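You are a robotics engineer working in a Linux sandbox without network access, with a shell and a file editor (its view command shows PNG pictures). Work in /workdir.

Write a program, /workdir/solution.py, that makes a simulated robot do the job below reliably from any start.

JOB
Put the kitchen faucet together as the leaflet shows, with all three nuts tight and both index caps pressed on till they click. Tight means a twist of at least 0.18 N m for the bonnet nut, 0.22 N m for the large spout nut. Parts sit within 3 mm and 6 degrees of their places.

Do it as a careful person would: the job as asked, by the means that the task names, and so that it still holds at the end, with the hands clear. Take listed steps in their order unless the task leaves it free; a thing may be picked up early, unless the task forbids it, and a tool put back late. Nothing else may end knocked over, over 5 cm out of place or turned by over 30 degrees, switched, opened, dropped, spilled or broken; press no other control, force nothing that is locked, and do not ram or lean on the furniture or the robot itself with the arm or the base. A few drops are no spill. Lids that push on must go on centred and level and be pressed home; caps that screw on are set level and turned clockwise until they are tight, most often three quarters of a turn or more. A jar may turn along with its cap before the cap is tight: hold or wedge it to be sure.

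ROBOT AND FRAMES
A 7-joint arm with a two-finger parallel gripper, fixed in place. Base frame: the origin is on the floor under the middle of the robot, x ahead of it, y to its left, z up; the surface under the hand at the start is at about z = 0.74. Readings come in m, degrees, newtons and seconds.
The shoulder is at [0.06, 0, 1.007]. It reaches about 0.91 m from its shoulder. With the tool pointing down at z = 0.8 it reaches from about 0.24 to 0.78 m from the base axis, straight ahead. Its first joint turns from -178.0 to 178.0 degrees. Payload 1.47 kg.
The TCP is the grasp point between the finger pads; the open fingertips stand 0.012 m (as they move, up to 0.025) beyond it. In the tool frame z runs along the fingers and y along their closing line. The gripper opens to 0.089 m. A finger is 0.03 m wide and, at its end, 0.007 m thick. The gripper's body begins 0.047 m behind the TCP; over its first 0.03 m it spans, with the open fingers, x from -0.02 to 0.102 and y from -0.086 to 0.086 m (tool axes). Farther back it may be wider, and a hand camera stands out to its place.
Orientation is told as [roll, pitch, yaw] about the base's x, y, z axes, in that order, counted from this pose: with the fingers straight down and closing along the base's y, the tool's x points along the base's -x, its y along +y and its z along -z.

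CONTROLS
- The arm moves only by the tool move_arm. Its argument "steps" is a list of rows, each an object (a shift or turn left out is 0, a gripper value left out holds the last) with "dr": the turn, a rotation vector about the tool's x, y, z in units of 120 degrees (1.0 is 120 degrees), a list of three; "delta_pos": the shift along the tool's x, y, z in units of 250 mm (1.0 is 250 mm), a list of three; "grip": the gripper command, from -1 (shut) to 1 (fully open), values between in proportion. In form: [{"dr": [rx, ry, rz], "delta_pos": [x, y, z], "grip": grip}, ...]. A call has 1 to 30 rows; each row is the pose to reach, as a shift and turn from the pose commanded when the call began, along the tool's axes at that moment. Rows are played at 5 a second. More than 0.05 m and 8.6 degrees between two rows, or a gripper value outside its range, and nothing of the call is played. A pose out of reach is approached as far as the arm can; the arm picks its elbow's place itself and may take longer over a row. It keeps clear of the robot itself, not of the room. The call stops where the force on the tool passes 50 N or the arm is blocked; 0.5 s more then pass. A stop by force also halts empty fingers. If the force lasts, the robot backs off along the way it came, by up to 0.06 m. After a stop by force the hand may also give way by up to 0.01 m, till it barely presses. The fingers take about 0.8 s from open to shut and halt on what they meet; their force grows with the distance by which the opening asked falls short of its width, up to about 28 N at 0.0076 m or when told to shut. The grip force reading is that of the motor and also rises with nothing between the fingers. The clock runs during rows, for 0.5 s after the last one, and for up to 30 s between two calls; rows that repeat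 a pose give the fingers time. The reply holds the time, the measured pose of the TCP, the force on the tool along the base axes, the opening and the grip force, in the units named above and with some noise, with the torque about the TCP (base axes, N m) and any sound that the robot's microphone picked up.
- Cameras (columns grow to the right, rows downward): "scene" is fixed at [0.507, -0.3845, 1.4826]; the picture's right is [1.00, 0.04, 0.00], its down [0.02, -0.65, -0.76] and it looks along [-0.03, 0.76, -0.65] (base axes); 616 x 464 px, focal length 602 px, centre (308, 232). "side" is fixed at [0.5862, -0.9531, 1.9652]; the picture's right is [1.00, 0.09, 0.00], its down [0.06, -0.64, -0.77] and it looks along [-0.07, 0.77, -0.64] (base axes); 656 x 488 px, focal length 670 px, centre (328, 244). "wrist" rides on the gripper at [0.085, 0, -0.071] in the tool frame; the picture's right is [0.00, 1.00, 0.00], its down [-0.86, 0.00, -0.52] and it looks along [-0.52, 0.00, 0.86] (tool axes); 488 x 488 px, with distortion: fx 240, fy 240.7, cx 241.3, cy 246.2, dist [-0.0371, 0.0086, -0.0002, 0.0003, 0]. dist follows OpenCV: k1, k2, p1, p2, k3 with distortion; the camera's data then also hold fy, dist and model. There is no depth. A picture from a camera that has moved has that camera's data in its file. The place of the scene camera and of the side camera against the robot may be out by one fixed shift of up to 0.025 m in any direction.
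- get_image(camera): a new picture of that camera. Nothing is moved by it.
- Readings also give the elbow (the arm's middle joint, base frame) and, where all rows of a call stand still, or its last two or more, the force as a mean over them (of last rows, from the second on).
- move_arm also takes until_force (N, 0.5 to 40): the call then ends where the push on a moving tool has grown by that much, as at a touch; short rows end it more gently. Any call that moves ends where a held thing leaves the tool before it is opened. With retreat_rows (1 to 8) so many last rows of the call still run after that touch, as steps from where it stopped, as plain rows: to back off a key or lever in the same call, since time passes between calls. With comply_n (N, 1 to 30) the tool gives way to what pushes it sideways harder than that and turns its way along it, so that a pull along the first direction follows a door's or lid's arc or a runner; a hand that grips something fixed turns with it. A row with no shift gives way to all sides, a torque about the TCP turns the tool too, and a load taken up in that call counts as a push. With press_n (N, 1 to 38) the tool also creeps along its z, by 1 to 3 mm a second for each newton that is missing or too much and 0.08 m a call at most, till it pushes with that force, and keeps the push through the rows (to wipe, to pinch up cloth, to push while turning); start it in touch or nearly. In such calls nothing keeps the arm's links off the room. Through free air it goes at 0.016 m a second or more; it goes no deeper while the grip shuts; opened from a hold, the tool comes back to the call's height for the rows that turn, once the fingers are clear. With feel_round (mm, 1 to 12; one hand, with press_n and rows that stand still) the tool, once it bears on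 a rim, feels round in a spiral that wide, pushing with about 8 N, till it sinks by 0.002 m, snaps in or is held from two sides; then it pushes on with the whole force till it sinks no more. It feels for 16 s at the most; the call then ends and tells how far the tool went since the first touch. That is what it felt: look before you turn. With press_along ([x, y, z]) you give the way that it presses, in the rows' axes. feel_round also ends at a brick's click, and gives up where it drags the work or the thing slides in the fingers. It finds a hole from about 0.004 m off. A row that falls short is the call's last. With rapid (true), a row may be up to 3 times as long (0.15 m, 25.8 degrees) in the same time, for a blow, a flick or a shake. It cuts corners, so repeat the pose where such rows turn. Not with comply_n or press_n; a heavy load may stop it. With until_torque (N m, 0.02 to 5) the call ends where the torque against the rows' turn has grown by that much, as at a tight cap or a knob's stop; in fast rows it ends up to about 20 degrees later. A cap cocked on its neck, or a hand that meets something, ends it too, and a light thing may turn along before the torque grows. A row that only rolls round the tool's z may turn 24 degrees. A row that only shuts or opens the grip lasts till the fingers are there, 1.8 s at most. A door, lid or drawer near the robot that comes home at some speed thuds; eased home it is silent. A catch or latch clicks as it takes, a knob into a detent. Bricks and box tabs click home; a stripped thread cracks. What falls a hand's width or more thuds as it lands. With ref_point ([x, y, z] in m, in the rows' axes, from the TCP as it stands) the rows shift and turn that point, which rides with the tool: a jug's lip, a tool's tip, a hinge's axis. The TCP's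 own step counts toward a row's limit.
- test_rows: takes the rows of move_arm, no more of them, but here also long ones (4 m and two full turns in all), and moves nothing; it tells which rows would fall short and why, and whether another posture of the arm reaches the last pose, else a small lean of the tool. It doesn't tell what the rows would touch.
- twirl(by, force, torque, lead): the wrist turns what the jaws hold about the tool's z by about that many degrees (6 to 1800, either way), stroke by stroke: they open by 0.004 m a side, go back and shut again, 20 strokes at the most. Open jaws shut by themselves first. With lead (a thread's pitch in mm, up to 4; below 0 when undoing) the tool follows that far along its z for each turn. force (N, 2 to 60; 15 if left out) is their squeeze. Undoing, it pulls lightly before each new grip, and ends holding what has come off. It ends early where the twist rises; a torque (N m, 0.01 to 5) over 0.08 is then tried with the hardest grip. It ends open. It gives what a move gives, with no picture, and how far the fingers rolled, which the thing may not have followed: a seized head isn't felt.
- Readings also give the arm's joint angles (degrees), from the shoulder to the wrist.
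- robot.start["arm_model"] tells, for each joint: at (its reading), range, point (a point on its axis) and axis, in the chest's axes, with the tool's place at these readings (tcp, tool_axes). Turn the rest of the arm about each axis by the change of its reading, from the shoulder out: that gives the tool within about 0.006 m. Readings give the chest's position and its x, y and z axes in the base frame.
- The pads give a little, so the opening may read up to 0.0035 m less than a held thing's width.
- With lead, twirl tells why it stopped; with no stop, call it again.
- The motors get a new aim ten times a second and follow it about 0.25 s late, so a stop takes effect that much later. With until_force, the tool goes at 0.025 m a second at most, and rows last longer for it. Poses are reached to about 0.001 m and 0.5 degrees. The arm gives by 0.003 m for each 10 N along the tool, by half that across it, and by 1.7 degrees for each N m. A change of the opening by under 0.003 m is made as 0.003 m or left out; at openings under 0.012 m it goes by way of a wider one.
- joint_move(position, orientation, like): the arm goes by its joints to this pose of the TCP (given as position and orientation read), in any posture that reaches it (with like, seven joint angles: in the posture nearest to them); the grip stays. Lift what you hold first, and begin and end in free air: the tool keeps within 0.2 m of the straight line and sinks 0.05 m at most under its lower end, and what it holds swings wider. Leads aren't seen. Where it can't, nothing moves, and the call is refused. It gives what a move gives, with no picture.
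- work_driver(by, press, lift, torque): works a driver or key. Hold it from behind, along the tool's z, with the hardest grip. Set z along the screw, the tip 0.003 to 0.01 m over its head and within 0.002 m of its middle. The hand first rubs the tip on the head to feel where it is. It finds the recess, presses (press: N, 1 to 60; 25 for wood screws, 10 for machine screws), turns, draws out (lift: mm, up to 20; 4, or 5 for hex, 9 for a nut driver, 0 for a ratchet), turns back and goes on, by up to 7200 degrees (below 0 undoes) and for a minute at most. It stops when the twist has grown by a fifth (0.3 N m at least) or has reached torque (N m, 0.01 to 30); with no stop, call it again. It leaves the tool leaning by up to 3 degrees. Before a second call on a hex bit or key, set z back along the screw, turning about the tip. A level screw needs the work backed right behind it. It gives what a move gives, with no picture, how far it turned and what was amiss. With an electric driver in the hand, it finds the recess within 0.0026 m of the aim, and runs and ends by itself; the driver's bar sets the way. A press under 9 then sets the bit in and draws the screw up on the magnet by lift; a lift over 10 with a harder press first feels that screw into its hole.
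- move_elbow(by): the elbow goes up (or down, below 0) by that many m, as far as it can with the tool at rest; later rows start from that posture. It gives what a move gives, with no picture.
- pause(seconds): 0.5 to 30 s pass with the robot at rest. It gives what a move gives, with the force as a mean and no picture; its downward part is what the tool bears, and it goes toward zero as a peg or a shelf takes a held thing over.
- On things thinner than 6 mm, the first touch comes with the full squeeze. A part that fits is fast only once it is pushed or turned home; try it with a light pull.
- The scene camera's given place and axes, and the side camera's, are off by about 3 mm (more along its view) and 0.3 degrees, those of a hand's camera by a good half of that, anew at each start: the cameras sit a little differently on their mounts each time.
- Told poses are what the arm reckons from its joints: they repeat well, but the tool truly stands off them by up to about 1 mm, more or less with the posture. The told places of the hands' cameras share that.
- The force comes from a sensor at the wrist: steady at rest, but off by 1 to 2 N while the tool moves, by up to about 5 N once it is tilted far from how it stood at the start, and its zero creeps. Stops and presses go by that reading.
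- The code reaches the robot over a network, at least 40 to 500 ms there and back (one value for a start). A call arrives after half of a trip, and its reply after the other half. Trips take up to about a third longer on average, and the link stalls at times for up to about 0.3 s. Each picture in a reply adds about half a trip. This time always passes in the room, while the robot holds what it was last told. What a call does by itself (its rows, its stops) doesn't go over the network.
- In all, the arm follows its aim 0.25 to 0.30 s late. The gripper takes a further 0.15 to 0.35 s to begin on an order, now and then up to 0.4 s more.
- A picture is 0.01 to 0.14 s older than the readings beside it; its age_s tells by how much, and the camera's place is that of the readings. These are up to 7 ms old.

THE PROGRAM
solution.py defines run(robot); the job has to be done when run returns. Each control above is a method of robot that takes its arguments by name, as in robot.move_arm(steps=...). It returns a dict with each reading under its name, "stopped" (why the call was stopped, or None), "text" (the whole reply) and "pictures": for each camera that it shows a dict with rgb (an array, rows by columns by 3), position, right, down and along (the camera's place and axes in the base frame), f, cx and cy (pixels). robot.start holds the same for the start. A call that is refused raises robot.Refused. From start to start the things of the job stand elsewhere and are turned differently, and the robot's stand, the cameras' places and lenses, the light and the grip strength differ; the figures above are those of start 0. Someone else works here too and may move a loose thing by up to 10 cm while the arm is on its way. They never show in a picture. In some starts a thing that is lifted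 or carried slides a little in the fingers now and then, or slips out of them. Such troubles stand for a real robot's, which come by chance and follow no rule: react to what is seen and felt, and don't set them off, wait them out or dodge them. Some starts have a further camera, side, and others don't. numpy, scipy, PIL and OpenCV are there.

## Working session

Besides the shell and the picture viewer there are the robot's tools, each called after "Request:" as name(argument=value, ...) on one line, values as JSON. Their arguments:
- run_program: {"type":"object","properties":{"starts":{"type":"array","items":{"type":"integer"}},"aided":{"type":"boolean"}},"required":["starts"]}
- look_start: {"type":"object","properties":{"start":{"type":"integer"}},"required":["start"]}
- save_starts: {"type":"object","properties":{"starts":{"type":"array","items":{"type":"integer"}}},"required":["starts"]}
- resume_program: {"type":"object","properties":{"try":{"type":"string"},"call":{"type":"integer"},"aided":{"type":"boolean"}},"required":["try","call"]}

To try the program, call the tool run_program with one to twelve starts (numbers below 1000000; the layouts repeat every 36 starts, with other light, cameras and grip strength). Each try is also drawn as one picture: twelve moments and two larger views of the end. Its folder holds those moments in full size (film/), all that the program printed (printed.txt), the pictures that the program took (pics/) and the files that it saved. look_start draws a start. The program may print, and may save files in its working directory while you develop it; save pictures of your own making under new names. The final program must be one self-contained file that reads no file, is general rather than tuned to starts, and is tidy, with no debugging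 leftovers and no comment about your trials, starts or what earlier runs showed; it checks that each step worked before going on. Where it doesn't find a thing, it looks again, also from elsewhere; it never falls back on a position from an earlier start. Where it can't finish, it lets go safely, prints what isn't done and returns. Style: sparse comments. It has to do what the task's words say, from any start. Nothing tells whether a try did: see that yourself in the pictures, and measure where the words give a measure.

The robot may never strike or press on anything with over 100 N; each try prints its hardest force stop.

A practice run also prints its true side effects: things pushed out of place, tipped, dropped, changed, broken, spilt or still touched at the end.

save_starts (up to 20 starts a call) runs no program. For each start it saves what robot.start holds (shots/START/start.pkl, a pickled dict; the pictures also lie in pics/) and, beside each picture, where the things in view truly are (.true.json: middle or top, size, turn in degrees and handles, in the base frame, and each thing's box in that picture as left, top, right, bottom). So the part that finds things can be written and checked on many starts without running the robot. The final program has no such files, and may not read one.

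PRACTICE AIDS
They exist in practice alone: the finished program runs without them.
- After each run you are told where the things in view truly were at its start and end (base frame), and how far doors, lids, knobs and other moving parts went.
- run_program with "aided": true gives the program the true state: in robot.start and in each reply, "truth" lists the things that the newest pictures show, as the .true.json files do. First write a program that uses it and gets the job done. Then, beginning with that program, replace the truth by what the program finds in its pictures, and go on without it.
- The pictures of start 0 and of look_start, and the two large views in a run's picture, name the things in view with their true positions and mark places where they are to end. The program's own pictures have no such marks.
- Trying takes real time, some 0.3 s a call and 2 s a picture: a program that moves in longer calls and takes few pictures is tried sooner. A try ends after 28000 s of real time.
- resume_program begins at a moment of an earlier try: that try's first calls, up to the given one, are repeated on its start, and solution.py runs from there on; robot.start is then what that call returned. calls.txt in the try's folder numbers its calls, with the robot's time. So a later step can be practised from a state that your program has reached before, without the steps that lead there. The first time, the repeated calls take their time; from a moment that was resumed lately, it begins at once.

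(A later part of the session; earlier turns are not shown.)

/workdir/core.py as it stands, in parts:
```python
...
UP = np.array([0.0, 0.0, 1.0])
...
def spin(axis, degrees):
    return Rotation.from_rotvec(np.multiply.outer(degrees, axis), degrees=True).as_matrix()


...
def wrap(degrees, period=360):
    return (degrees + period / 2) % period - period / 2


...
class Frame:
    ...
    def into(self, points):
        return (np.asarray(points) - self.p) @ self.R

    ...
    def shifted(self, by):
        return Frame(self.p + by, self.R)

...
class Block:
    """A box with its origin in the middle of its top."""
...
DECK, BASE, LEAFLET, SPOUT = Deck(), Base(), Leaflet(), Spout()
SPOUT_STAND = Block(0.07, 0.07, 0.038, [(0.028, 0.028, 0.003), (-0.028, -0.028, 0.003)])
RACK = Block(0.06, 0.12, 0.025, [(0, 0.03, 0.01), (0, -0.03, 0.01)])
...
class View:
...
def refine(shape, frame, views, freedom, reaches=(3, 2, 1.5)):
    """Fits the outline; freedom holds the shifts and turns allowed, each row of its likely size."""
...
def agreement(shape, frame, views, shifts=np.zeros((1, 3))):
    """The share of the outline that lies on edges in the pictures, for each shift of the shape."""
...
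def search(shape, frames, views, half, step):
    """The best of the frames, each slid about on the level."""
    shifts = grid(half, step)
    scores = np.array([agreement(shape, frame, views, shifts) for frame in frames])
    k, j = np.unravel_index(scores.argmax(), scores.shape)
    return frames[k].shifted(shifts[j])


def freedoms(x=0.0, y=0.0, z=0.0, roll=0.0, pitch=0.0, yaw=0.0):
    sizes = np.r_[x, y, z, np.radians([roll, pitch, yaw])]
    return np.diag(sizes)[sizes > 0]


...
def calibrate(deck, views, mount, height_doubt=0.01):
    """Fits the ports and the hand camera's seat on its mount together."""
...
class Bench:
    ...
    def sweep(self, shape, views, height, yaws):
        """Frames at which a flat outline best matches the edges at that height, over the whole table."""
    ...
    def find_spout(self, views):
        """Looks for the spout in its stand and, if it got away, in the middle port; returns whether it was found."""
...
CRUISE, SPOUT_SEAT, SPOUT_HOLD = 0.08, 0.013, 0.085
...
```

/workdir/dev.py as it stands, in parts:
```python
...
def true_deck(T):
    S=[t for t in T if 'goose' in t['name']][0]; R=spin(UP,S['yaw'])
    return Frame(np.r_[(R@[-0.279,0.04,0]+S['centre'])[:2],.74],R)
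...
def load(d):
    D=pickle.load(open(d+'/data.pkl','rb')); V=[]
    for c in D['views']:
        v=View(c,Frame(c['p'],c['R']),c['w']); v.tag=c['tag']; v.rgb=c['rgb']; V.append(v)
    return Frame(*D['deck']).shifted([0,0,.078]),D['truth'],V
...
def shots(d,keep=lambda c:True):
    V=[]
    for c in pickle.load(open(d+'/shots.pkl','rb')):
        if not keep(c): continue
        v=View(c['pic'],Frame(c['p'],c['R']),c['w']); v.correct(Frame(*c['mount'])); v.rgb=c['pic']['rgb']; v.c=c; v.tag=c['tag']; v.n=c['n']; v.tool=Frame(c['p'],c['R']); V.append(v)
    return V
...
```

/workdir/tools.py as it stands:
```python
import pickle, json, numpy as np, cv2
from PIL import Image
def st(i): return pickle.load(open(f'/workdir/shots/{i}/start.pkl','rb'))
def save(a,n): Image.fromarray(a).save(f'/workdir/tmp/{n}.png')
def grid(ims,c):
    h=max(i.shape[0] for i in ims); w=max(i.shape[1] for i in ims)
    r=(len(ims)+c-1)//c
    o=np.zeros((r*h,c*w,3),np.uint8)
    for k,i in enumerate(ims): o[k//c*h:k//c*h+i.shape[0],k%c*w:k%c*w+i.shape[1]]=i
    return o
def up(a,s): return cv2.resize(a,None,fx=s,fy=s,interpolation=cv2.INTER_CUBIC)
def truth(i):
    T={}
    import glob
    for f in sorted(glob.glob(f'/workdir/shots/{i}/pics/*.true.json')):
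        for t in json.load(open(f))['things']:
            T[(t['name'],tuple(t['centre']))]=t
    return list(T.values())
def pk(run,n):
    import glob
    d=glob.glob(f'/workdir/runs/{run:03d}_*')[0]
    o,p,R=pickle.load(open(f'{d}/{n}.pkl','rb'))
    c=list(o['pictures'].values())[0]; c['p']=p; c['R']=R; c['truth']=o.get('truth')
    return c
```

```bash
cd /workdir && cat > t76.py <<'E'
from dev import *
import sys,glob
rng=np.random.default_rng(0)
for d in sorted(sum([glob.glob(a) for a in sys.argv[1:]],[])):
    try: V=shots(d)[:8]
    except Exception as e: continue
    allT={t['name']:t for v in V for t in v.c.get('truth',[])}
    if not allT or len(V)<8: continue
    try: deck=true_deck(list(allT.values())).shifted([0,0,.078])
    except Exception: continue
    deck,mount=calibrate(deck,V,Frame(np.zeros(3)))
    B=Bench(deck,V)
    B.fixtures={DECK:deck}
    footprint = Block(2 * LEAFLET.half_width, 0.185, 0)
    gs={LEAFLET: lambda: [frame @ Frame([0, -0.0925, 0]) for frame in B.sweep(footprint, V, 0, range(-24, 25))],
        RACK: lambda: B.sweep(RACK, V, 2 * RACK.half[2], range(0, 180, 5)),
        SPOUT_STAND: lambda: B.sweep(SPOUT_STAND, V, 2 * SPOUT_STAND.half[2], range(0, 180, 5))}
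    out=[]
    for sh,g in gs.items():
        fits=[refine(sh,f,V,freedoms(0.005,0.005,yaw=3),(5,3,2)) for f in g()]
        best=max(fits,key=lambda f:agreement(sh,f,V)[0])
        wrong=[]
        for k in range(12):
            a=rng.uniform(0,6.28); f=best.shifted(np.r_[np.cos(a),np.sin(a),0]*rng.uniform(.03,.12))
            wrong.append(agreement(sh,refine(sh,f,V,freedoms(0.005,0.005,yaw=3),(5,3,2)),V)[0])
        B.fixtures[sh]=best
        out.append('%.2f/%.2f %s %d'%(agreement(sh,best,V)[0],max(wrong),deck.into(best.p)[:2].round(3).tolist(),round(wrap(best.yaw-deck.yaw))))
    B.find_spout(V)
    print(d[5:],' | '.join(out),'spout',B.spout.frame and round(agreement(SPOUT,B.spout.frame,V)[0],2),'deck',round(agreement(DECK,deck,V)[0],2),flush=True)
E
python t76.py 'runs/033_*' 'runs/028_*' > tmp/o1.txt 2>&1 & cd /workdir; python t76.py 'runs/01*' 'runs/02[0-5]*' > tmp/o2.txt 2>&1; wait; cat tmp/o1.txt tmp/o2.txt | cut -c1-170
```

```text
028_start202 0.73/0.44 [0.04, 0.073] 2 | 0.96/0.27 [-0.28, -0.035] 180 | 0.71/0.23 [0.28, 0.015] 0 spout 0.65 deck 0.79
028_start203 0.56/0.24 [-0.004, 0.071] -2 | 0.98/0.41 [-0.28, -0.035] 0 | 0.76/0.25 [0.28, 0.015] 0 spout 0.6 deck 0.78
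028_start204 0.54/0.39 [0.038, 0.066] 1 | 0.98/0.28 [-0.281, -0.035] 0 | 0.81/0.20 [0.28, 0.015] 0 spout 0.76 deck 0.85
028_start205 0.57/0.38 [0.032, 0.082] 0 | 0.95/0.29 [-0.28, -0.035] 0 | 0.69/0.23 [0.281, 0.015] -180 spout 0.53 deck 0.69
028_start206 0.70/0.52 [-0.002, 0.081] 0 | 0.97/0.43 [-0.28, -0.035] 0 | 0.77/0.23 [0.28, 0.014] 0 spout 0.61 deck 0.78
028_start207 0.68/0.31 [0.028, 0.075] 3 | 0.98/0.50 [-0.281, -0.035] 0 | 0.86/0.19 [0.281, 0.015] 180 spout 0.72 deck 0.85
028_start208 0.71/0.28 [0.019, 0.077] 4 | 0.99/0.30 [-0.28, -0.035] 0 | 0.81/0.29 [0.28, 0.015] -180 spout 0.71 deck 0.9
028_start209 0.64/0.25 [-0.003, 0.09] 0 | 0.91/0.37 [-0.281, -0.035] 0 | 0.67/0.20 [0.281, 0.015] -180 spout 0.49 deck 0.64
028_start210 0.60/0.48 [-0.049, 0.073] 2 | 0.98/0.44 [-0.28, -0.035] 0 | 0.81/0.22 [0.28, 0.015] -180 spout 0.74 deck 0.91
028_start211 0.67/0.50 [-0.008, 0.075] 2 | 0.97/0.45 [-0.281, -0.035] 180 | 0.73/0.30 [0.28, 0.015] 0 spout 0.62 deck 0.79
028_start212 0.63/0.34 [0.005, 0.079] 2 | 0.88/0.37 [-0.281, -0.035] 0 | 0.63/0.20 [0.28, 0.015] 0 spout 0.61 deck 0.69
028_start213 0.68/0.53 [-0.032, 0.081] 1 | 0.95/0.43 [-0.281, -0.035] 180 | 0.79/0.30 [0.28, 0.014] 0 spout 0.59 deck 0.78
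033_start214 0.75/0.49 [-0.0, 0.082] 0 | 0.98/0.31 [-0.28, -0.035] 0 | 0.80/0.32 [0.28, 0.014] 0 spout 0.68 deck 0.9
033_start215 0.67/0.49 [0.013, 0.076] 1 | 0.99/0.41 [-0.28, -0.035] 180 | 0.78/0.22 [0.28, 0.015] 0 spout 0.63 deck 0.85
033_start216 0.52/0.26 [0.022, 0.074] 0 | 0.97/0.43 [-0.28, -0.035] 0 | 0.78/0.22 [0.28, 0.015] 0 spout 0.67 deck 0.82
033_start217 0.63/0.53 [0.055, 0.084] 1 | 0.98/0.42 [-0.28, -0.035] -180 | 0.81/0.30 [0.28, 0.015] 180 spout 0.74 deck 0.86
033_start218 0.69/0.33 [0.018, 0.078] -1 | 0.99/0.34 [-0.28, -0.035] 0 | 0.83/0.20 [0.28, 0.015] 0 spout 0.74 deck 0.86
033_start219 0.62/0.25 [0.029, 0.072] 1 | 0.97/0.41 [-0.28, -0.034] 0 | 0.78/0.28 [0.281, 0.015] 180 spout 0.57 deck 0.77
033_start220 0.58/0.49 [-0.052, 0.069] 2 | 0.96/0.40 [-0.28, -0.035] 0 | 0.81/0.20 [0.28, 0.015] 0 spout 0.65 deck 0.78
033_start221 0.64/0.28 [-0.002, 0.082] 0 | 0.96/0.35 [-0.28, -0.035] 0 | 0.79/0.20 [0.28, 0.015] 0 spout 0.62 deck 0.78
033_start222 0.67/0.45 [-0.025, 0.075] -4 | 0.95/0.41 [-0.28, -0.035] 180 | 0.73/0.15 [0.281, 0.015] 0 spout 0.51 deck 0.68
033_start223 0.62/0.24 [0.014, 0.074] -3 | 0.98/0.43 [-0.28, -0.035] 0 | 0.82/0.22 [0.28, 0.015] 180 spout 0.68 deck 0.84
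033_start224 0.63/0.43 [-0.001, 0.083] 0 | 0.96/0.43 [-0.28, -0.035] 0 | 0.80/0.20 [0.28, 0.015] 0 spout 0.7 deck 0.87
033_start225 0.49/0.38 [-0.002, 0.073] -3 | 0.93/0.26 [-0.281, -0.035] 0 | 0.72/0.25 [0.281, 0.015] 180 spout 0.59 deck 0.71
015_start0 0.61/0.42 [0.023, 0.073] 0 | 0.98/0.43 [-0.28, -0.035] 0 | 0.80/0.24 [0.28, 0.015] 180 spout 0.67 deck 0.83
015_start2 0.66/0.26 [0.019, 0.077] -1 | 0.95/0.43 [-0.28, -0.035] 0 | 0.71/0.28 [0.281, 0.015] 0 spout 0.46 deck 0.7
018_start37 0.65/0.47 [0.056, 0.085] 1 | 0.98/0.29 [-0.281, -0.035] 0 | 0.82/0.19 [0.28, 0.015] 180 spout 0.72 deck 0.91
018_start40 0.51/0.33 [-0.051, 0.069] 2 | 0.96/0.31 [-0.28, -0.035] 0 | 0.83/0.28 [0.28, 0.015] -180 spout 0.69 deck 0.8
018_start41 0.67/0.52 [-0.001, 0.082] 0 | 0.97/0.41 [-0.28, -0.035] 180 | 0.85/0.23 [0.279, 0.015] 0 spout 0.72 deck 0.86
018_start44 0.68/0.29 [-0.002, 0.082] 0 | 0.98/0.51 [-0.28, -0.035] 0 | 0.81/0.17 [0.28, 0.015] 180 spout 0.67 deck 0.82
018_start47 0.63/0.28 [-0.045, 0.069] 2 | 0.98/0.28 [-0.28, -0.035] 0 | 0.83/0.21 [0.28, 0.015] 0 spout 0.76 deck 0.87
018_start54 0.76/0.34 [-0.001, 0.083] 0 | 0.99/0.42 [-0.28, -0.035] 0 | 0.85/0.30 [0.28, 0.015] 180 spout 0.77 deck 0.87
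018_start70 0.71/0.54 [0.001, 0.082] 0 | 0.99/0.44 [-0.28, -0.035] 0 | 0.79/0.20 [0.281, 0.015] 0 spout 0.62 deck 0.79
018_start71 0.62/0.42 [0.012, 0.076] 1 | 0.95/0.42 [-0.281, -0.035] 0 | 0.76/0.28 [0.28, 0.015] 0 spout 0.56 deck 0.81
019_start39 0.62/0.36 [0.03, 0.072] 1 | 0.96/0.29 [-0.281, -0.035] 0 | 0.73/0.26 [0.28, 0.015] 180 spout 0.5 deck 0.76
019_start41 0.68/0.53 [-0.001, 0.082] 0 | 0.97/0.41 [-0.28, -0.035] 180 | 0.82/0.28 [0.279, 0.015] 180 spout 0.71 deck 0.86
019_start42 0.59/0.27 [-0.027, 0.075] -3 | 0.98/0.29 [-0.28, -0.035] 0 | 0.80/0.31 [0.28, 0.015] 0 spout 0.63 deck 0.87
019_start43 0.59/0.47 [0.011, 0.074] -3 | 0.93/0.42 [-0.28, -0.035] 0 | 0.78/0.27 [0.28, 0.015] 180 spout 0.67 deck 0.81
019_start45 0.61/0.29 [-0.001, 0.071] -3 | 0.96/0.40 [-0.281, -0.035] 0 | 0.79/0.21 [0.28, 0.015] 180 spout 0.69 deck 0.81
019_start46 0.72/0.27 [0.004, 0.078] 2 | 0.98/0.40 [-0.28, -0.035] -180 | 0.80/0.28 [0.28, 0.015] 180 spout 0.71 deck 0.85
019_start48 0.52/0.27 [0.033, 0.073] 0 | 0.90/0.31 [-0.282, -0.035] 0 | 0.63/0.14 [0.281, 0.014] 0 spout 0.49 deck 0.65
019_start49 0.59/0.24 [-0.001, 0.083] 0 | 0.97/0.41 [-0.28, -0.035] 0 | 0.79/0.25 [0.28, 0.015] 0 spout 0.72 deck 0.88
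019_start50 0.73/0.56 [0.021, 0.085] -2 | 0.97/0.42 [-0.28, -0.035] 180 | 0.79/0.18 [0.281, 0.015] 180 spout 0.61 deck 0.82
019_start51 0.65/0.41 [-0.032, 0.071] 0 | 0.98/0.32 [-0.28, -0.035] 0 | 0.79/0.23 [0.281, 0.015] 0 spout 0.64 deck 0.77
019_start52 0.57/0.40 [-0.002, 0.068] 0 | 0.95/0.41 [-0.282, -0.032] 180 | 0.69/0.17 [0.28, 0.018] 180 spout 0.53 deck 0.65
019_start70 0.71/0.56 [0.001, 0.082] 0 | 0.98/0.43 [-0.281, -0.035] 0 | 0.80/0.21 [0.28, 0.015] 180 spout 0.62 deck 0.8
020_start17 0.56/0.27 [0.056, 0.074] 4 | 0.98/0.43 [-0.28, -0.035] 180 | 0.81/0.28 [0.28, 0.015] 180 spout 0.63 deck 0.86
020_start19 0.69/0.55 [-0.133, 0.077] -2 | 0.97/0.26 [-0.28, -0.035] 0 | 0.80/0.24 [0.28, 0.015] 0 spout 0.58 deck 0.86
020_start20 0.74/0.57 [-0.01, 0.085] -1 | 0.98/0.47 [-0.28, -0.035] 0 | 0.79/0.23 [0.28, 0.015] 0 spout 0.64 deck 0.78
020_start21 0.59/0.33 [-0.044, 0.08] 0 | 0.99/0.43 [-0.281, -0.035] 0 | 0.83/0.24 [0.28, 0.015] 0 spout 0.76 deck 0.85
020_start22 0.77/0.45 [0.04, 0.073] 2 | 0.98/0.42 [-0.28, -0.035] 0 | 0.74/0.30 [0.281, 0.015] 0 spout 0.63 deck 0.77
020_start23 0.64/0.31 [-0.003, 0.071] -3 | 0.99/0.25 [-0.28, -0.035] 0 | 0.81/0.25 [0.28, 0.015] 0 spout 0.68 deck 0.85
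020_start24 0.65/0.39 [0.039, 0.066] 1 | 0.98/0.41 [-0.28, -0.035] 180 | 0.75/0.20 [0.28, 0.015] 0 spout 0.6 deck 0.72
020_start25 0.55/0.38 [0.03, 0.083] 0 | 0.93/0.23 [-0.281, -0.035] -180 | 0.74/0.29 [0.28, 0.015] 0 spout 0.61 deck 0.76
020_start26 0.76/0.30 [-0.002, 0.081] 1 | 0.98/0.24 [-0.28, -0.035] 180 | 0.80/0.25 [0.28, 0.015] 0 spout 0.75 deck 0.88
020_start27 0.60/0.42 [0.027, 0.075] 3 | 0.99/0.26 [-0.28, -0.035] 0 | 0.85/0.29 [0.28, 0.015] -180 spout 0.74 deck 0.79
020_start28 0.70/0.26 [0.019, 0.077] 4 | 0.98/0.42 [-0.28, -0.035] 0 | 0.82/0.20 [0.28, 0.015] 180 spout 0.7 deck 0.89
020_start77 0.64/0.49 [-0.0, 0.082] 0 | 0.95/0.38 [-0.28, -0.035] 180 | 0.80/0.14 [0.28, 0.015] 0 spout 0.65 deck 0.82
021_start36 0.57/0.45 [0.023, 0.073] 0 | 0.96/0.39 [-0.28, -0.035] 180 | 0.74/0.26 [0.281, 0.015] 0 spout 0.6 deck 0.74
021_start38 0.61/0.47 [0.016, 0.078] -1 | 0.98/0.30 [-0.28, -0.035] 0 | 0.81/0.29 [0.28, 0.015] -180 spout 0.66 deck 0.85
021_start39 0.63/0.36 [0.03, 0.072] 1 | 0.97/0.42 [-0.28, -0.034] 180 | 0.73/0.20 [0.28, 0.015] 0 spout 0.52 deck 0.76
021_start42 0.59/0.26 [-0.027, 0.075] -4 | 0.98/0.41 [-0.28, -0.035] 0 | 0.80/0.21 [0.28, 0.015] 0 spout 0.64 deck 0.87
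021_start46 0.74/0.48 [0.004, 0.078] 2 | 0.99/0.34 [-0.28, -0.035] 0 | 0.78/0.23 [0.28, 0.015] -180 spout 0.71 deck 0.85
021_start48 0.52/0.36 [0.032, 0.073] 0 | 0.88/0.25 [-0.282, -0.035] 0 | 0.68/0.29 [0.28, 0.014] 180 spout 0.53 deck 0.66
021_start50 0.72/0.52 [0.022, 0.085] -2 | 0.97/0.44 [-0.28, -0.035] 0 | 0.79/0.27 [0.28, 0.015] 0 spout 0.62 deck 0.82
021_start57 0.57/0.24 [-0.045, 0.08] 0 | 0.98/0.28 [-0.28, -0.035] 0 | 0.81/0.19 [0.28, 0.015] 0 spout 0.68 deck 0.79
021_start61 0.68/0.33 [0.03, 0.082] 0 | 0.98/0.29 [-0.28, -0.035] 0 | 0.77/0.25 [0.28, 0.015] 0 spout 0.66 deck 0.81
021_start65 0.75/0.29 [-0.004, 0.09] 0 | 0.97/0.44 [-0.281, -0.035] 0 | 0.79/0.22 [0.28, 0.015] 0 spout 0.67 deck 0.83
022_start21 0.58/0.46 [-0.045, 0.08] 0 | 0.99/0.29 [-0.28, -0.035] 0 | 0.83/0.25 [0.28, 0.015] 0 spout 0.76 deck 0.84
023_start21 0.57/0.34 [-0.045, 0.08] 0 | 0.99/0.23 [-0.281, -0.035] 0 | 0.83/0.28 [0.28, 0.015] 0 spout 0.76 deck 0.84
023_start39 0.62/0.35 [0.03, 0.072] 1 | 0.95/0.25 [-0.28, -0.035] 180 | 0.72/0.26 [0.28, 0.015] 180 spout 0.52 deck 0.75
024_start101 0.72/0.58 [-0.004, 0.09] 0 | 0.98/0.26 [-0.28, -0.035] 0 | 0.80/0.24 [0.28, 0.015] 180 spout 0.78 deck 0.84
024_start102 0.60/0.33 [-0.053, 0.073] 2 | 0.99/0.20 [-0.28, -0.035] 0 | 0.81/0.24 [0.28, 0.015] -180 spout 0.68 deck 0.87
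024_start103 0.70/0.45 [-0.007, 0.075] 2 | 0.97/0.43 [-0.28, -0.035] 180 | 0.78/0.15 [0.28, 0.015] 0 spout 0.56 deck 0.79
024_start104 0.61/0.46 [0.007, 0.079] 2 | 0.98/0.31 [-0.28, -0.035] 0 | 0.71/0.29 [0.28, 0.015] 0 spout 0.66 deck 0.75
024_start105 0.67/0.54 [-0.029, 0.081] 1 | 0.96/0.44 [-0.28, -0.035] 0 | 0.79/0.24 [0.28, 0.015] 0 spout 0.61 deck 0.83
024_start106 0.71/0.30 [-0.002, 0.083] 0 | 0.98/0.45 [-0.281, -0.036] -180 | 0.79/0.15 [0.28, 0.015] 0 spout 0.61 deck 0.79
024_start107 0.66/0.25 [0.012, 0.076] 1 | 0.98/0.43 [-0.28, -0.035] 0 | 0.80/0.25 [0.28, 0.015] -180 spout 0.68 deck 0.87
024_start112 0.64/0.25 [-0.048, 0.069] 1 | 0.97/0.41 [-0.28, -0.035] 0 | 0.83/0.23 [0.279, 0.015] 0 spout 0.75 deck 0.88
024_start113 0.69/0.31 [-0.003, 0.082] 0 | 0.97/0.35 [-0.28, -0.035] 0 | 0.83/0.28 [0.28, 0.015] 0 spout 0.71 deck 0.8
024_start116 0.67/0.28 [-0.001, 0.083] 0 | 0.99/0.45 [-0.281, -0.035] 0 | 0.82/0.24 [0.28, 0.015] 0 spout 0.78 deck 0.89
024_start125 0.57/0.31 [0.056, 0.074] 4 | 0.98/0.50 [-0.28, -0.035] 180 | 0.82/0.15 [0.28, 0.015] 0 spout 0.61 deck 0.82
024_start130 0.71/0.29 [0.04, 0.073] 2 | 0.98/0.27 [-0.28, -0.035] 0 | 0.82/0.30 [0.28, 0.015] 0 spout 0.71 deck 0.88
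025_start72 0.57/0.43 [0.024, 0.073] 0 | 0.96/0.43 [-0.28, -0.035] 0 | 0.72/0.18 [0.28, 0.015] 0 spout 0.59 deck 0.74bash: 11015 Killed                     python t76.py 'runs/01*' 'runs/02[0-5]*' > tmp/o2.txt 2>&1
```

```bash
cd /workdir && sed -n 1,215p src/h_job.py
```

```text
# ---------------------------------------------------------------- the job

SIGHT = unit(np.array([-0.3, 0, 0.95]))
NUT_TRAVEL, TIGHT, SURELY_TIGHT = 0.005, 0.28, 0.4


class Job:
    def __init__(self, robot):
        self.robot, self.arm = robot, Arm(robot)
        self.rng = np.random.default_rng(0)
        self.mount, self.bench = Frame(np.zeros(3)), None
        self.held, self.in_hand, self.least_width, self.rest_tilt = None, None, 0.0, 0.0
        self.todo, self.misses = list(STEPS), 0

    @property
    def plan(self):
        return Planner(self.bench)

    # ------------------------------------------------------------ moving

    def space(self, floor, width=None):
        """Room for the hand and its load; while a tall thing's place is unknown, only the air above everything."""
        width = self.arm.width if width is None else width
        if self.bench is None or self.bench.spout.frame is None:
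            return Space([], width, floor=SHOULDER[2] + 0.012)
        return self.plan.space(width, [self.held], load_of(self.held.shape, self.in_hand) if self.held else None, floor)

    def withdraw(self, height=CRUISE):
        """Draws the hand up till it and its load are that high over the table."""
        space, pose = self.space(-1), self.arm.pose
        rise = self.bench.level + height - space.lowest(pose)
        if rise > 0.005:
            ends = [moved(pose, UP * rise), way_out(space, pose, rise)[1]]
            self.arm.glide(tool_at(ends[int(space.least(pose, ends[0]) < space.clearance(pose)[0] - 0.002)]), 0.03)

    def travel(self, goal):
        if self.bench:
            self.withdraw()
        self.arm.raise_elbow()
        self.check_hold()
        path = self.space(CRUISE - 0.012).route(self.arm.pose, goal, self.rng)
        try:
            self.arm.follow(path, 0.5 if self.held else 1)
        finally:
            self.check_hold()

    def stand_tall(self):
        """Rises over everything and takes a posture with the elbow up and the camera outward."""
        self.arm.glide(self.arm.tool.shifted(UP * max(1.13 - self.arm.tool.p[2], 0)), 0.04)
        radial = heading(self.arm.tool.p - SHOULDER)
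        self.arm.unwind(pose_of(SHOULDER + spin(UP, radial) @ [0.4, 0, 0.13], radial, 0))

    def open_to(self, width):
        """Sets the fingers if there is room for that here."""
        if abs(self.arm.width - width) > 0.003 and self.space(-1, width).clearance(self.arm.pose, 0)[0] > 0.005:
            self.arm.grip(width)

    # ------------------------------------------------------------ looking

    def view(self):
        view = View(self.arm.picture(), self.arm.tool, self.arm.width)
        view.correct(self.mount)
        return view

    def look(self, target, distance, swing=0, tilt=10):
        """Takes a picture of the target from the free pose nearest to the one asked."""
        radial, poses, costs = heading(target - SHOULDER), [], []
        for s, t, farther in itertools.product(range(-120, 121, 15), range(0, 51, 10), (1, 1.15, 1.3, 1.6, 2)):
            poses.append(pose_of(target - hand_axes(radial + s, t) @ (SIGHT * distance * farther + EYE), radial + s, t))
            costs.append(abs(s - swing) / 60 + abs(t - tilt) / 30 + 3 * farther)
        return self.view_from(np.array(poses), costs)

    def peer(self, target, side, part):
        """Takes a close, slanting picture of the target with the camera toward that azimuth, as far as there is room."""
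        wanted, poses, rays = spin(UP, side) @ [0.62, 0, 0.78], [], []
        for azimuth, tilt, off, distance in itertools.product(range(0, 360, 15), range(0, 61, 10), (10, 24, 38), (0.17, 0.2, 0.24, 0.3, 0.38)):
            axes = hand_axes(azimuth, tilt)
            rays.append(axes @ spin([0, 1, 0], -off) @ UP * -distance)
            poses.append(pose_of(target + rays[-1] - axes @ EYE, azimuth, tilt))
        poses, rays = np.array(poses), np.array(rays)
        sights = target + np.linspace(0.08, 1, 24)[:, None, None] * rays
        hidden = np.min([solid.distance(sights).min(0) for solid in self.bench.solids([part])], axis=0) < 0.008
        costs = 3 * np.linalg.norm(unit(rays) - wanted, axis=1) + 12 * np.linalg.norm(rays, axis=1) + 0.3 * strain(poses) + 3 * hidden
        return [self.bench.unhidden(view, target, part) for view in self.view_from(poses, costs)]

    def view_from(self, poses, costs):
        costs = np.where(self.space(CRUISE).clearance(poses, 3) > 0.02, costs, np.inf)
        if not np.isfinite(costs.min()):
            return []
        self.travel(poses[costs.argmin()])
        return [self.view()]

    def deck_guesses(self, level):
        """Where the base may be: first by the fixed cameras, then by looking round with the hand."""
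        pictures = self.robot.start['pictures']
        views = [View(pictures[name]) for name in ('scene', 'side') if name in pictures]
        guesses = sorted((guess for view in views for guess in brass_triples(view, level)[:2]), key=lambda guess: -guess[0])
        yield from (frame for _, frame in guesses)
        for radial in (30, -10, 70, -50, 110):
            for view in self.look(np.r_[(spin(UP, radial) @ [0.6, 0, 0])[:2], level], 0.4):
                yield from (frame for _, frame in brass_triples(view, level)[:2])

    def find_deck(self):
        for guess, swing in zip(self.deck_guesses(0.74 + DECK.height), itertools.cycle((0, 40, -40))):
            if not 0.3 < np.linalg.norm(guess.p - SHOULDER) < 0.95:
                continue
            if guess.R[:, 1] @ (guess.p - SHOULDER) < 0:
                guess = guess @ Frame([0, 0, 0], spin(UP, 180))
            views = self.look(guess.p, 0.36, swing)
            turns = [guess @ Frame([0, 0, z], spin(UP, yaw)) for yaw in range(-5, 6) for z in (-0.012, 0, 0.012)]
            deck = refine(BASE, search(BASE, turns, views, 0.054, 0.002), views, freedoms(0.01, 0.01, 0.01, yaw=3))
            if agreement(BASE, deck, views)[0] > 0.53:
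                return deck, views
        raise Failed('the faucet base was not found')

    def overview(self, deck, shift=0.0):
        stations = [(-0.28, -0.12, 0, 10), (-0.3, 0.06, 0, 20), (-0.16, 0.02, -70, 20), (0, -0.13, 0, 10),
                    (0.28, -0.12, 0, 10), (0.3, 0.07, 0, 25), (0.16, 0.02, 70, 20)]
        return [view for x, y, swing, tilt in stations
                for view in self.look(deck.out([x + shift, y + shift, -DECK.height]), 0.4, swing, tilt)]

    def study_table(self):
        self.stand_tall()
        deck, views = self.find_deck()
        for shift in (0.0, 0.05, -0.05):
            views += self.overview(deck, shift)
            deck, self.mount = calibrate(deck, views, self.mount)
            bench = Bench(deck, views)
            if bench.find_fixtures(views) and bench.find_spout(views):
                break
        else:
            raise Failed('the leaflet, the blocks or the spout were not found')
        self.bench = bench
        views += [view for x, swing, tilt in ((0.05, 90, 0), (0.05, 0, 0), (-0.05, 0, 0), (-0.05, -90, 0), (0, -60, 40))
                  for view in self.look(deck.out([x, 0, 0]), 0.19, swing, tilt)]
        bench.fixtures[DECK], self.mount = calibrate(deck, views, self.mount)
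        bench.fixtures[DECK], self.mount = calibrate(bench.deck.shifted(UP * self.feel_height()), views, self.mount, 0.00003)
        bench.find_fixtures(views)
        bench.find_spout(views)
        self.list_parts(views)

    def feel_height(self):
        """How much higher the ports stand by touch than by sight."""
        pose = self.touch(min(('hot', 'cold'), key=lambda port: np.linalg.norm(self.bench.port(port) - SHOULDER)), 0, 0.019)
        self.arm.press(4, 8)
        higher = self.arm.tool.p[2] - pose[2]
        self.arm.glide(tool_at(moved(pose, UP * 0.035)))
        if abs(higher) > 0.007:
            raise Failed('the port is not where it was seen')
        return higher

    def inspect(self, guess, shapes):
        """Looks closely from several sides at what rests near a guess; None if it is none of the shapes."""
        def best_of(views):
            return max((self.bench.close_reading(shape, point, views) for shape in shapes), key=lambda part: part.score)

        self.open_to(OPEN)
        point, radial = guess.spot, heading(guess.spot - SHOULDER)
        self.bench.inspected.append(point)
        views = self.peer(point, radial - 55, guess) + self.peer(point, radial + 55, guess)
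        best = best_of(views)
        if best.lying and best.score > 0.2:
            best = best_of(views + [view for end in (0, 180) for view in self.peer(point, heading(best.frame.axis) + end, guess)])
        best.sure = True
        return best if best.score > 0.28 else None

    def make_sure(self, part):
        if not part.sure:
            seen = self.inspect(part, [part.shape])
            if seen is None:
                raise Failed(f'the {part.shape.name} is not where it was')
            part.frame, part.sure = seen.frame, True

    def list_parts(self, views):
        bench = self.bench
        for guess in bench.find_parts(views)[:8]:
            alike = [shape for shape in dict.fromkeys(bench.missing()) if shape.hue == guess.shape.hue]
            if alike and bench.has_room(guess):
                part = self.inspect(guess, alike) or guess.score > 0.45 and guess
                if part and part.shape in alike and bench.has_room(part):
                    part.sure = True
                    bench.parts.append(part)

    def survey(self, shift=0.0):
        """Looks over the whole table again."""
        self.withdraw(0.16)
        self.open_to(OPEN)
        views = self.overview(self.bench.deck, shift)
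        self.bench.find_fixtures(views)
        if self.bench.spout.frame is None:
            self.bench.find_spout(views)
        self.list_parts(views)

    def spot_again(self, part):
        """Refits a part to a new picture; raises if it has been moved, or another part has come near it."""
        bench = self.bench
        view = self.view()
        views = [bench.unhidden(view, part.frame.p, part)]
        if not bench.shows(part, views):
            return
        turns = range(-15, 16, 15) if part.shape.hexagon else [0]
        best = bench.reading(part.shape, [part.frame.turned(spin(UP, yaw), part.frame.p) for yaw in turns], views, 0.0072)
        if best.score < 0.18:
            raise Failed(f'the {part.shape.name} is not where it was')
        part.frame = best.frame
        loose, views = [other for other in bench.parts if other.loose and other.frame], [bench.unhidden(view)]
        for colour, spot in bench.spots(views, 0.45):
            known = any(np.linalg.norm((spot - other.frame.p)[:2]) < other.shape.radius + 0.022 for other in loose)
            shapes = dict.fromkeys(other.shape for other in loose if other.shape.hue == colour)
            if shapes and not known and np.linalg.norm(spot - part.spot) < 0.08:
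                if bench.best_reading(shapes, spot, views, [UPRIGHT]).score > 0.6:
                    raise Failed('a part has been moved')
```

```bash
cd /workdir && cat > t77.py <<'E'
from dev import *
import sys,glob
rng=np.random.default_rng(0)
def first(d,k=8):
    V=[]
    for c in pickle.load(open(d+'/shots.pkl','rb'))[:k]:
        v=View(c['pic'],Frame(c['p'],c['R']),c['w']); v.c=c; V.append(v)
    return V
for d in sorted(sum([glob.glob(a) for a in sys.argv[1:]],[])):
    try: V=first(d)
    except Exception as e: continue
    allT={t['name']:t for v in V for t in v.c.get('truth',[])}
    if not allT or len(V)<8: continue
    try: deck=true_deck(list(allT.values())).shifted([0,0,.078])
    except Exception: continue
    def fit(guess):
        turns = [guess @ Frame([0, 0, z], spin(UP, yaw)) for yaw in range(-5, 6) for z in (-0.012, 0, 0.012)]
        f = refine(BASE, search(BASE, turns, V[:1], 0.054, 0.002), V[:1], freedoms(0.01, 0.01, 0.01, yaw=3))
        return agreement(BASE,f,V[:1])[0]
    right=fit(deck); wrong=[fit(deck@Frame(o,spin(UP,y))) for o,y in (([.1016,0,0],0),([-.1016,0,0],0),([0,-.1,0],20),([0,.12,0],0))]
    deck,mount=calibrate(deck,V,Frame(np.zeros(3)))
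    def spout(hole):
        turns = [Frame(hole, spin(UP, yaw) @ spin([1, 0, 0], 1.7)) for yaw in np.arange(0, 360, 2.5)]
        frame = max(turns, key=lambda turn: agreement(SPOUT, turn, V)[0])
        return agreement(SPOUT,refine(SPOUT, frame, V, freedoms(0.0003, 0.0003, 0, 0.3, 0.3, 2)),V)[0]
    z=2*SPOUT_STAND.half[2]-.078
    print(d[5:],'base %.2f'%right,np.round(wrong,2),'spout %.2f'%spout(deck.out([.28,.015,z])),np.round([spout(deck.out(o)) for o in ([0,0,SPOUT_SEAT],[-.28,-.035,z])],2),flush=True)
E
timeout 550 python t77.py 'runs/033_*' 'runs/028_start2{05,09,12}' 'runs/028_start209' 'runs/028_start205' 'runs/028_start212' 'runs/015_start2' 'runs/019_start48' 'runs/019_start52' 'runs/019_start39'
```

```text
015_start2 base 0.65 [0.42 0.42 0.13 0.29] spout 0.48 [0.27 0.18]
019_start39 base 0.68 [0.43 0.47 0.17 0.32] spout 0.50 [0.25 0.15]
019_start48 base 0.58 [0.39 0.35 0.12 0.19] spout 0.51 [0.25 0.12]
019_start52 base 0.73 [0.45 0.48 0.23 0.39] spout 0.51 [0.29 0.14]
028_start205 base 0.64 [0.39 0.39 0.21 0.33] spout 0.53 [0.24 0.11]
028_start209 base 0.56 [0.33 0.35 0.12 0.32] spout 0.49 [0.25 0.12]
028_start212 base 0.60 [0.4  0.36 0.2  0.29] spout 0.60 [0.23 0.11]
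033_start214 base 0.79 [0.51 0.48 0.19 0.44] spout 0.69 [0.28 0.13]
033_start215 base 0.79 [0.48 0.49 0.19 0.33] spout 0.63 [0.26 0.13]
033_start216 base 0.63 [0.4  0.4  0.19 0.27] spout 0.67 [0.3  0.14]
033_start217 base 0.74 [0.45 0.46 0.19 0.31] spout 0.74 [0.27 0.11]
033_start218 base 0.75 [0.48 0.47 0.17 0.33] spout 0.75 [0.27 0.19]
033_start219 base 0.69 [0.38 0.4  0.19 0.24] spout 0.56 [0.25 0.14]
033_start220 base 0.71 [0.44 0.46 0.19 0.34] spout 0.65 [0.27 0.14]
033_start221 base 0.64 [0.35 0.45 0.15 0.36] spout 0.62 [0.27 0.12]
033_start222 base 0.62 [0.41 0.42 0.18 0.34] spout 0.51 [0.22 0.13]
033_start223 base 0.78 [0.48 0.48 0.22 0.26] spout 0.68 [0.32 0.12]
033_start224 base 0.71 [0.46 0.43 0.19 0.22] spout 0.70 [0.28 0.11]
033_start225 base 0.63 [0.39 0.4  0.17 0.24] spout 0.59 [0.27 0.12]
```

```bash
cd /workdir && sed -n 215,614p src/h_job.py
```

```text
    def still_there(self, part):
        """Checks from close by that the part lies where the hand is going, and refines its place."""
        views = [self.bench.unhidden(self.view(), part.frame.p, part)]
        if self.bench.shows(part, views):
            best = self.bench.reading(part.shape, [part.frame], views, 0)
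            if np.linalg.norm(best.frame.p - part.frame.p) > 0.006 or agreement(part.shape, best.frame, views)[0] < 0.22:
                raise Failed(f'the {part.shape.name} is not under the fingers')
            part.frame = best.frame

    # ------------------------------------------------------------ handling

    def pick(self, part, port):
        """Takes a loose part and returns the grasp."""
        arm = self.arm
        self.make_sure(part)
        for attempt in range(4):
            grasp = self.plan.grasp(part, port)
            if grasp is None:
                raise Failed(f'the {part.shape.name} cannot be gripped where it lies')
            near = np.linalg.norm(grasp.above[:3] - arm.tool.p) < 0.012 and np.abs(grasp.above - arm.pose)[3:].max() < 12
            if attempt and near:
                break
            self.open_to(grasp.opening)
            self.travel(grasp.above)
            if attempt < 3:
                self.spot_again(part)
        if abs(arm.width - grasp.opening) > 0.002:
            arm.grip(grasp.opening)
        arm.glide(tool_at(grasp.above))
        top = part.frame.p[2] + part.shape.drop(part.frame.R * [[1], [-1], [-1]])
        clear = (top + 0.012 - self.space(-1).lowest(grasp.pose)) / (grasp.above - grasp.pose)[2]
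        arm.glide(tool_at(grasp.pose + (grasp.above - grasp.pose) * min(clear, 0.9)), until_force=6)
        if not arm.stopped:
            self.still_there(part)
            arm.glide(tool_at(grasp.pose), until_force=5)
        if arm.stopped and np.linalg.norm(arm.tool.p - grasp.pose[:3]) > 0.003:
            self.bench.blocked.append(grasp.pose)
            raise Failed(f'the fingers met something on the way to the {part.shape.name}')
        if not arm.stopped:
            arm.glide(tool_at(grasp.pose))
        self.still_there(part)
        self.take(part, grasp.aim.least, grasp.aim.most)
        self.rest_tilt = grasp.final_tilt
        arm.glide(tool_at(grasp.above))
        self.check_hold()
        return grasp

    def take(self, part, least, most):
        arm, opening = self.arm, self.arm.width
        arm.grip(0)
        if not least - 0.0035 < arm.width < most + 0.003:
            arm.grip(opening)
            raise Failed(f'the {part.shape.name} was not gripped properly')
        self.held, self.in_hand, self.least_width = part, gripped(arm.tool, part.frame), least - 0.0045

    def lose(self, part, how):
        """Notes that a part may now lie anywhere, any way up."""
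        self.held, part.frame, part.port = None, None, None
        self.bench.fallen.add(part.shape)
        self.bench.inspected.clear()
        raise Failed(f'the {part.shape.name} {how}')

    def check_hold(self):
        arm, part = self.arm, self.held
        if part and (arm.width < self.least_width or 'left the tool' in (arm.stopped or '')):
            arm.rest()
            arm.rest()
            if arm.width < 0.003:
                self.lose(part, 'slipped out of the fingers')
            if arm.width < self.least_width:
                self.least_width = 0.003
                raise Failed(f'the {part.shape.name} has shifted in the fingers')

    def load_has_slid(self):
        """Looks whether the load has slid between the pads, and if so notes how it is held now."""
        shape, views, tool = self.held.shape, [self.view()], self.arm.tool
        frame, pads = tool @ self.in_hand, tool.out([0, 0, tip_reach(self.arm.width) - 0.012])
        slid = slid_spout(frame, views, tool, pads) if shape is SPOUT else slid_part(shape, frame, views, tool, pads)
        if slid:
            self.in_hand = tool.inverse() @ slid
            self.rest_tilt = upright_tilt(self.in_hand)
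        return bool(slid)

    def release(self, slack):
        self.arm.ease()
        self.held.frame, self.held.sure, self.held = self.arm.tool @ self.in_hand, False, None
        self.arm.grip(self.arm.width + slack)

    def set_down(self):
        """Rests the held part on a clear bit of the table, as it was meant to if the hand can do that."""
        arm, part = self.arm, self.held
        places = (self.plan.resting_place(part, self.in_hand, tilt, arm.width) for tilt in (self.rest_tilt, arm.pose[4], 0, 30))
        place = next(filter(None, places), None)
        if place is None:
            raise Failed(f'there is no room to set the {part.shape.name} down')
        self.travel(moved(place[0], UP * CRUISE))
        arm.glide(tool_at(moved(place[0], UP * 0.02)), until_force=6)
        arm.glide(tool_at(moved(place[0], UP * -0.004)), until_force=2.5)
        self.release(0.024)
        self.withdraw()

    def hover(self, find_seat, height):
        """Brings the load over its place; returns the tool's frame for when it is seated."""
        for _ in range(3):
            seat = find_seat()
            self.travel(moved(seat, UP * height))
            if not self.load_has_slid():
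                return tool_at(seat)
        raise Failed(f'the {self.held.shape.name} keeps sliding in the fingers')

    def insert(self, port):
        """Seats the held part on its port and lets go."""
        part, fit = self.held, FITS[self.held.shape]

        def find_seat():
            place = self.plan.port_pose(part, self.in_hand, port)
            if place is None:
                raise Failed(f'the {part.shape.name} cannot be brought to its port')
            return place[0]

        travel = fit.entry - fit.seat
        self.sink(self.hover(find_seat, travel + 0.015), travel, fit.push, part.shape is BUSHING)
        if part.shape.hexagon:
            self.arm.press(fit.push, 8, comply_n=1.5)
        self.release(0.016)
        part.port, part.frame = port, self.plan.seated(part.shape, port, self.arm.pose[3] + 90).frame
        self.withdraw(DECK.height + max(fit.entry, fit.seat + part.shape.height) + 0.014)

    def sink(self, seat, travel, push, light):
        """Lowers the tool to a frame, feeling for the hole if the load bears on a rim; lightly, if it would tip."""
        arm = self.arm

        def short():
            self.check_hold()
            if np.linalg.norm((arm.tool.p - seat.p)[:2]) > 0.008:
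                raise Failed(f'the {self.held.shape.name} slid off its place')
            return arm.tool.p[2] - seat.p[2]

        for spiral, force in ((3, 3), (5, 3), (5, push)) if light else ((3, push), (5, push)):
            arm.glide(seat.shifted(UP * (travel + 0.004)), until_force=6)
            if light:
                arm.glide(seat.shifted(UP * (travel - 0.003)), 0.001, until_force=1.5)
            if not arm.stopped:
                arm.glide(seat.shifted(-UP * 0.002), until_force=2.5)
            before, caught = np.inf, False
            while 0.002 < short() < before - 0.0015:
                before = short()
                arm.press(force, feel_round=spiral)
                caught = bool(arm.stopped)
                if short() > 0.002 and (caught or short() < travel - 0.002):
                    arm.press(push, 20, comply_n=1.5)
            # A load that has slid down in the fingers bottoms out early.
            if short() < (0.6 * travel if light else min(0.012, 0.6 * travel) if caught else 0.003):
                return
            arm.glide(arm.tool.shifted(UP * (travel + 0.012 - short())), 0.005, comply_n=1.5)
        raise Failed(f'the {self.held.shape.name} did not go into its place')

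    def touch(self, port, height, opening):
        """Lowers the fingertips onto what stands that high over a port; returns the pose at which they should meet it."""
        pose = self.plan.over_port(port, height, opening, range(0, 360, 15), lambda tilt: (-0.0145 * (tilt > 0), 0))
        self.arm.grip(opening)
        self.travel(moved(pose, UP * 0.03))
        self.arm.glide(tool_at(moved(pose, UP * 0.008)), until_force=6)
        self.arm.glide(tool_at(moved(pose, UP * -0.004)), until_force=3)
        return pose

    def press_home(self, part):
        """Presses on the part's top with the fingertips and checks its height, and a cap's click."""
        arm, fit = self.arm, FITS[part.shape]
        self.withdraw(DECK.height + fit.entry + part.shape.height + 0.005 if fit is CAP_FIT else CRUISE)
        pose = self.touch(part.port, fit.seat + part.shape.height, fit.probe)
        for force in (16, 26, 38, 46):
            if force < 40:
                arm.press(force, 14, comply_n=2)
            else:
                arm.glide(arm.tool.shifted(UP * -0.0025), 0.0005)
            proud = arm.tool.p[2] - pose[2]
            caught = fit is not CAP_FIT or any('snap' in sound or 'click' in sound for sound in arm.sounds)
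            if proud < -0.003 or proud < 0.001 and force >= fit.push and caught:
                break
        arm.ease()
        arm.glide(tool_at(moved(pose, UP * 0.035)))
        if proud < -0.003:
            self.lose(part, 'is not on its port')
        if proud > 0.002 or not caught:
            raise Failed(f'the {part.shape.name} is not home')

    def twist(self, centre, rest):
        """The steady torque that the hand bears about an upright axis, counted from a reading at rest."""
        readings = []
        for _ in range(4):
            self.arm.rest()
            readings.append((self.arm.torque + np.cross(self.arm.tool.p - centre, self.arm.force - rest[0]))[2] - rest[1])
        return np.mean(readings)

    def pull_tight(self, centre, rest):
        """Turns on by small steps while the twist builds up; returns whether the nut is tight."""
        arm, width, twists = self.arm, self.arm.width, []
        for _ in range(14):
            arm.play([arm.tool.turned(spin(UP, -2), centre)] * 2)
            twists.append(self.twist(centre, rest))
            steady = np.mean(twists[-2:])
            if len(twists) >= 4 and (steady > SURELY_TIGHT or steady < 0.08 or arm.width > width + 0.001):
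                break
        arm.play([arm.tool.turned(spin(UP, 0.5), centre)])
        return np.convolve(twists, [0.5, 0.5]).max() > TIGHT

    def tighten(self, part):
        """Screws a nut down in strokes of one flat, until it bears the twist."""
        arm, fit, centre = self.arm, FITS[part.shape], self.bench.port(part.port)
        opening = fit.width + 0.02
        pose = self.plan.over_port(part.port, fit.seat - NUT_TRAVEL + fit.hold + 0.002, opening, part.frame.yaw + np.arange(30, 390, 60),
                                   lambda tilt: pad_spot((tilt, fit.hold - 0.002)), 90)
        start = tool_at(pose).shifted(-tool_at(pose).axis * (tip_reach(fit.width) - tip_reach(opening)))
        arm.grip(opening)
        self.travel(moved(pose, UP * 0.06))
        arm.glide(start, until_force=6)
        if arm.stopped:
            raise Failed(f'the fingers met the {part.shape.name}')
        arm.glide(start)
        arm.rest()
        rest, begin = (arm.force, arm.torque[2]), 0.0
        for _ in range(36):
            arm.grip(0)
            if not fit.width - 0.004 < arm.width < 2 * part.shape.radius + 0.002:
                arm.grip(opening)
                self.lose(part, 'is not on its port')
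            on_flats = arm.width < fit.width + 0.0025
            if on_flats:
                arm.turn(centre, 60 - begin, until_torque=0.15)
            tight = on_flats and bool(arm.stopped) and self.pull_tight(centre, rest)
            reached = np.degrees(Rotation.from_matrix(start.R @ arm.tool.R.T).as_rotvec()[2])
            part.turned += reached - begin
            part.frame = part.frame.turned(spin(UP, begin - reached), centre)
            arm.grip(opening)
            if tight:
                break
            begin = (reached + 20 * (not on_flats) + 4) % 60 - 4
            arm.turn(centre, begin - reached)
            arm.glide(start.turned(spin(UP, -begin), centre))
        else:
            raise Failed(f'the {part.shape.name} does not get tight')
        part.frame = part.frame.shifted(-UP * NUT_TRAVEL)
        self.withdraw(DECK.height + 0.066)
        if part.turned < 360:
            raise Failed(f'the {part.shape.name} jammed')

    # ------------------------------------------------------------ the spout

    def see_spout(self, spout):
        self.open_to(0.05)
        target = spout.frame.out([0, -0.03, 0.08])
        views = self.look(target, 0.26, -50, 45) + self.look(target, 0.26, 50, 45)
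        fits = [refine(SPOUT, spout.frame @ Frame([0, 0, 0], spin(UP, yaw)), views, freedoms(0.0005, 0.0005, 0.002, 1, 1, 5), (6, 4, 3, 2))
                for yaw in (0, -5, 5, -10, 10, -20, 20)]
        spout.frame = max(fits, key=lambda frame: agreement(SPOUT, frame, views)[0])
        if agreement(SPOUT, spout.frame, views)[0] < 0.36:
            self.lose(spout, 'is not where it was')

    def take_spout(self, spout, seated):
        arm, grip = self.arm, spout.frame @ self.plan.spout_hold(spout, seated)
        self.travel(pose_near(grip.shifted(-0.075 * grip.axis)))
        arm.grip(0.05)
        arm.glide(grip, until_force=6)
        if arm.stopped:
            raise Failed('the fingers met the spout')
        arm.glide(grip)
        self.take(spout, 0.02, 0.02)

    def leave_spout(self, seat, port):
        """Pushes the held spout down into a hole and lets go; it then sags toward its nozzle."""
        arm, spout = self.arm, self.held
        if spout.port:
            arm.glide(seat @ self.in_hand.inverse(), comply_n=2)
        else:
            self.sink(self.hover(lambda: pose_near(seat @ self.in_hand.inverse()), SPOUT.foot + 0.03), SPOUT.foot, 12, True)
        arm.press(16, 12, comply_n=1.5)
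        self.release(0.03)
        spout.port, spout.frame = port, seat @ Frame([0, 0, 0], spin([1, 0, 0], 2.5))
        arm.glide(arm.tool.shifted(-0.075 * arm.tool.axis))

    def fit_spout(self):
        """Moves the spout from its stand to the middle port and turns it till it points to the front."""
        spout, seated = self.bench.spout, Frame(self.bench.port('middle') + UP * SPOUT_SEAT, self.bench.deck.R)
        if spout.frame is None:
            raise Failed('the spout was not found')
        for _ in range(4):
            self.see_spout(spout)
            if np.linalg.norm((spout.frame.p - seated.p) / [3, 3, 5]) < 0.001 and abs(wrap(spout.frame.yaw - seated.yaw)) < 2.5:
                return
            self.take_spout(spout, seated)
            if not spout.port:
                self.arm.glide(self.arm.tool.shifted(spout.frame.axis * (SPOUT.foot + 0.012)), 0.005, comply_n=1)
                self.check_hold()
                self.load_has_slid()
            self.leave_spout(seated, 'middle')
        raise Failed('the spout does not sit straight')

    # ------------------------------------------------------------ the steps

    def clear_ways(self):
        """Moves out any part that the growing faucet would shut in."""
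        for shift in (0.04, -0.04):
            if self.bench.missing():
                self.survey(shift)
        for part in [part for part in self.bench.parts if part.loose]:
            if self.plan.gets_shut_in(part):
                self.pick(part, None)
                self.set_down()

    def fetch(self, shape, port):
        """Brings a part onto its port, turning it upright on the way if need be."""
        bench = self.bench
        loose = [part for part in bench.parts if part.shape is shape and part.loose]
        if not loose:
            if shape in bench.fallen and self.misses % 3 == 2:
                # It may have dropped right onto its port; the next step feels for it there.
                bench.parts.append(self.plan.seated(shape, port))
                return bench.parts[-1]
            raise Failed(f'the {shape.name} was not found')
        part = min(loose, key=lambda part: np.linalg.norm(part.frame.p - bench.port(port)))
        for _ in range(7):
            self.make_sure(part)
            crowder = self.plan.crowder(part, port)
            if crowder:
                self.pick(crowder, None)
                part.sure = False
            elif self.pick(part, port).aim.port:
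                self.arm.sounds.clear()
                self.insert(port)
                return part
            self.set_down()
        raise Failed(f'the {shape.name} could not be turned upright')

    def assemble(self, shape, port):
        if shape is SPOUT:
            return self.fit_spout()
        part = next((part for part in self.bench.parts if (part.shape, part.port) == (shape, port)), None) or self.fetch(shape, port)
        if shape.hexagon:
            self.tighten(part)
        else:
            self.press_home(part)

    def free_hand(self):
        """Puts the spout back in its stand, and anything else on the table."""
        self.arm.rest()
        if self.held and self.held.shape is SPOUT:
            self.leave_spout(Frame(self.bench.fixtures[SPOUT_STAND].p, spin(UP, self.held.frame.yaw)), None)
        elif self.held:
            self.set_down()

    def recover(self):
        """Frees the hand and looks at everything anew."""
        arm = self.arm
        if self.bench:
            self.free_hand()
            blind = self.bench.spout.frame is None
            if blind and arm.tool.p[2] < SHOULDER[2]:
                arm.grip(0.05)
                arm.glide(arm.tool.shifted(-0.075 * arm.tool.axis), until_force=8)
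            self.withdraw(0.16)
            if blind or self.misses > 1 or arm.joints[5] < 0:
                self.stand_tall()
            self.survey(0.04 * (self.misses % 3 - 1))

    def persist(self, action, tries):
        """Does the action, recovering between tries; returns whether it worked."""
        for self.misses in range(tries):
            try:
                if self.misses:
                    self.recover()
                action()
                return True
            except Exception as trouble:
                print(f'Trouble: {trouble}.')
        return False

    def leave(self):
        """Ends with the hand empty and clear; a load that can't be put away is lowered till it rests."""
        for step in (self.free_hand, self.lower_load, lambda: self.bench and self.withdraw(0.16), self.stand_tall):
            self.persist(step, 1)

    def lower_load(self):
        if self.held:
            self.arm.glide(self.arm.tool.shifted(UP * (self.bench.level - self.arm.tool.p[2])), until_force=3)
            self.release(0.024)

    def run(self):
        if self.persist(self.study_table, 3):
            self.persist(self.clear_ways, 4)
            while self.todo and self.persist(lambda: self.assemble(*self.todo[0]), 9):
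                self.todo.pop(0)
        self.leave()
        if self.todo:
            print('Not done: ' + ', '.join(f'{shape.name} ({port})' for shape, port in self.todo))


def run(robot):
    Job(robot).run()
```

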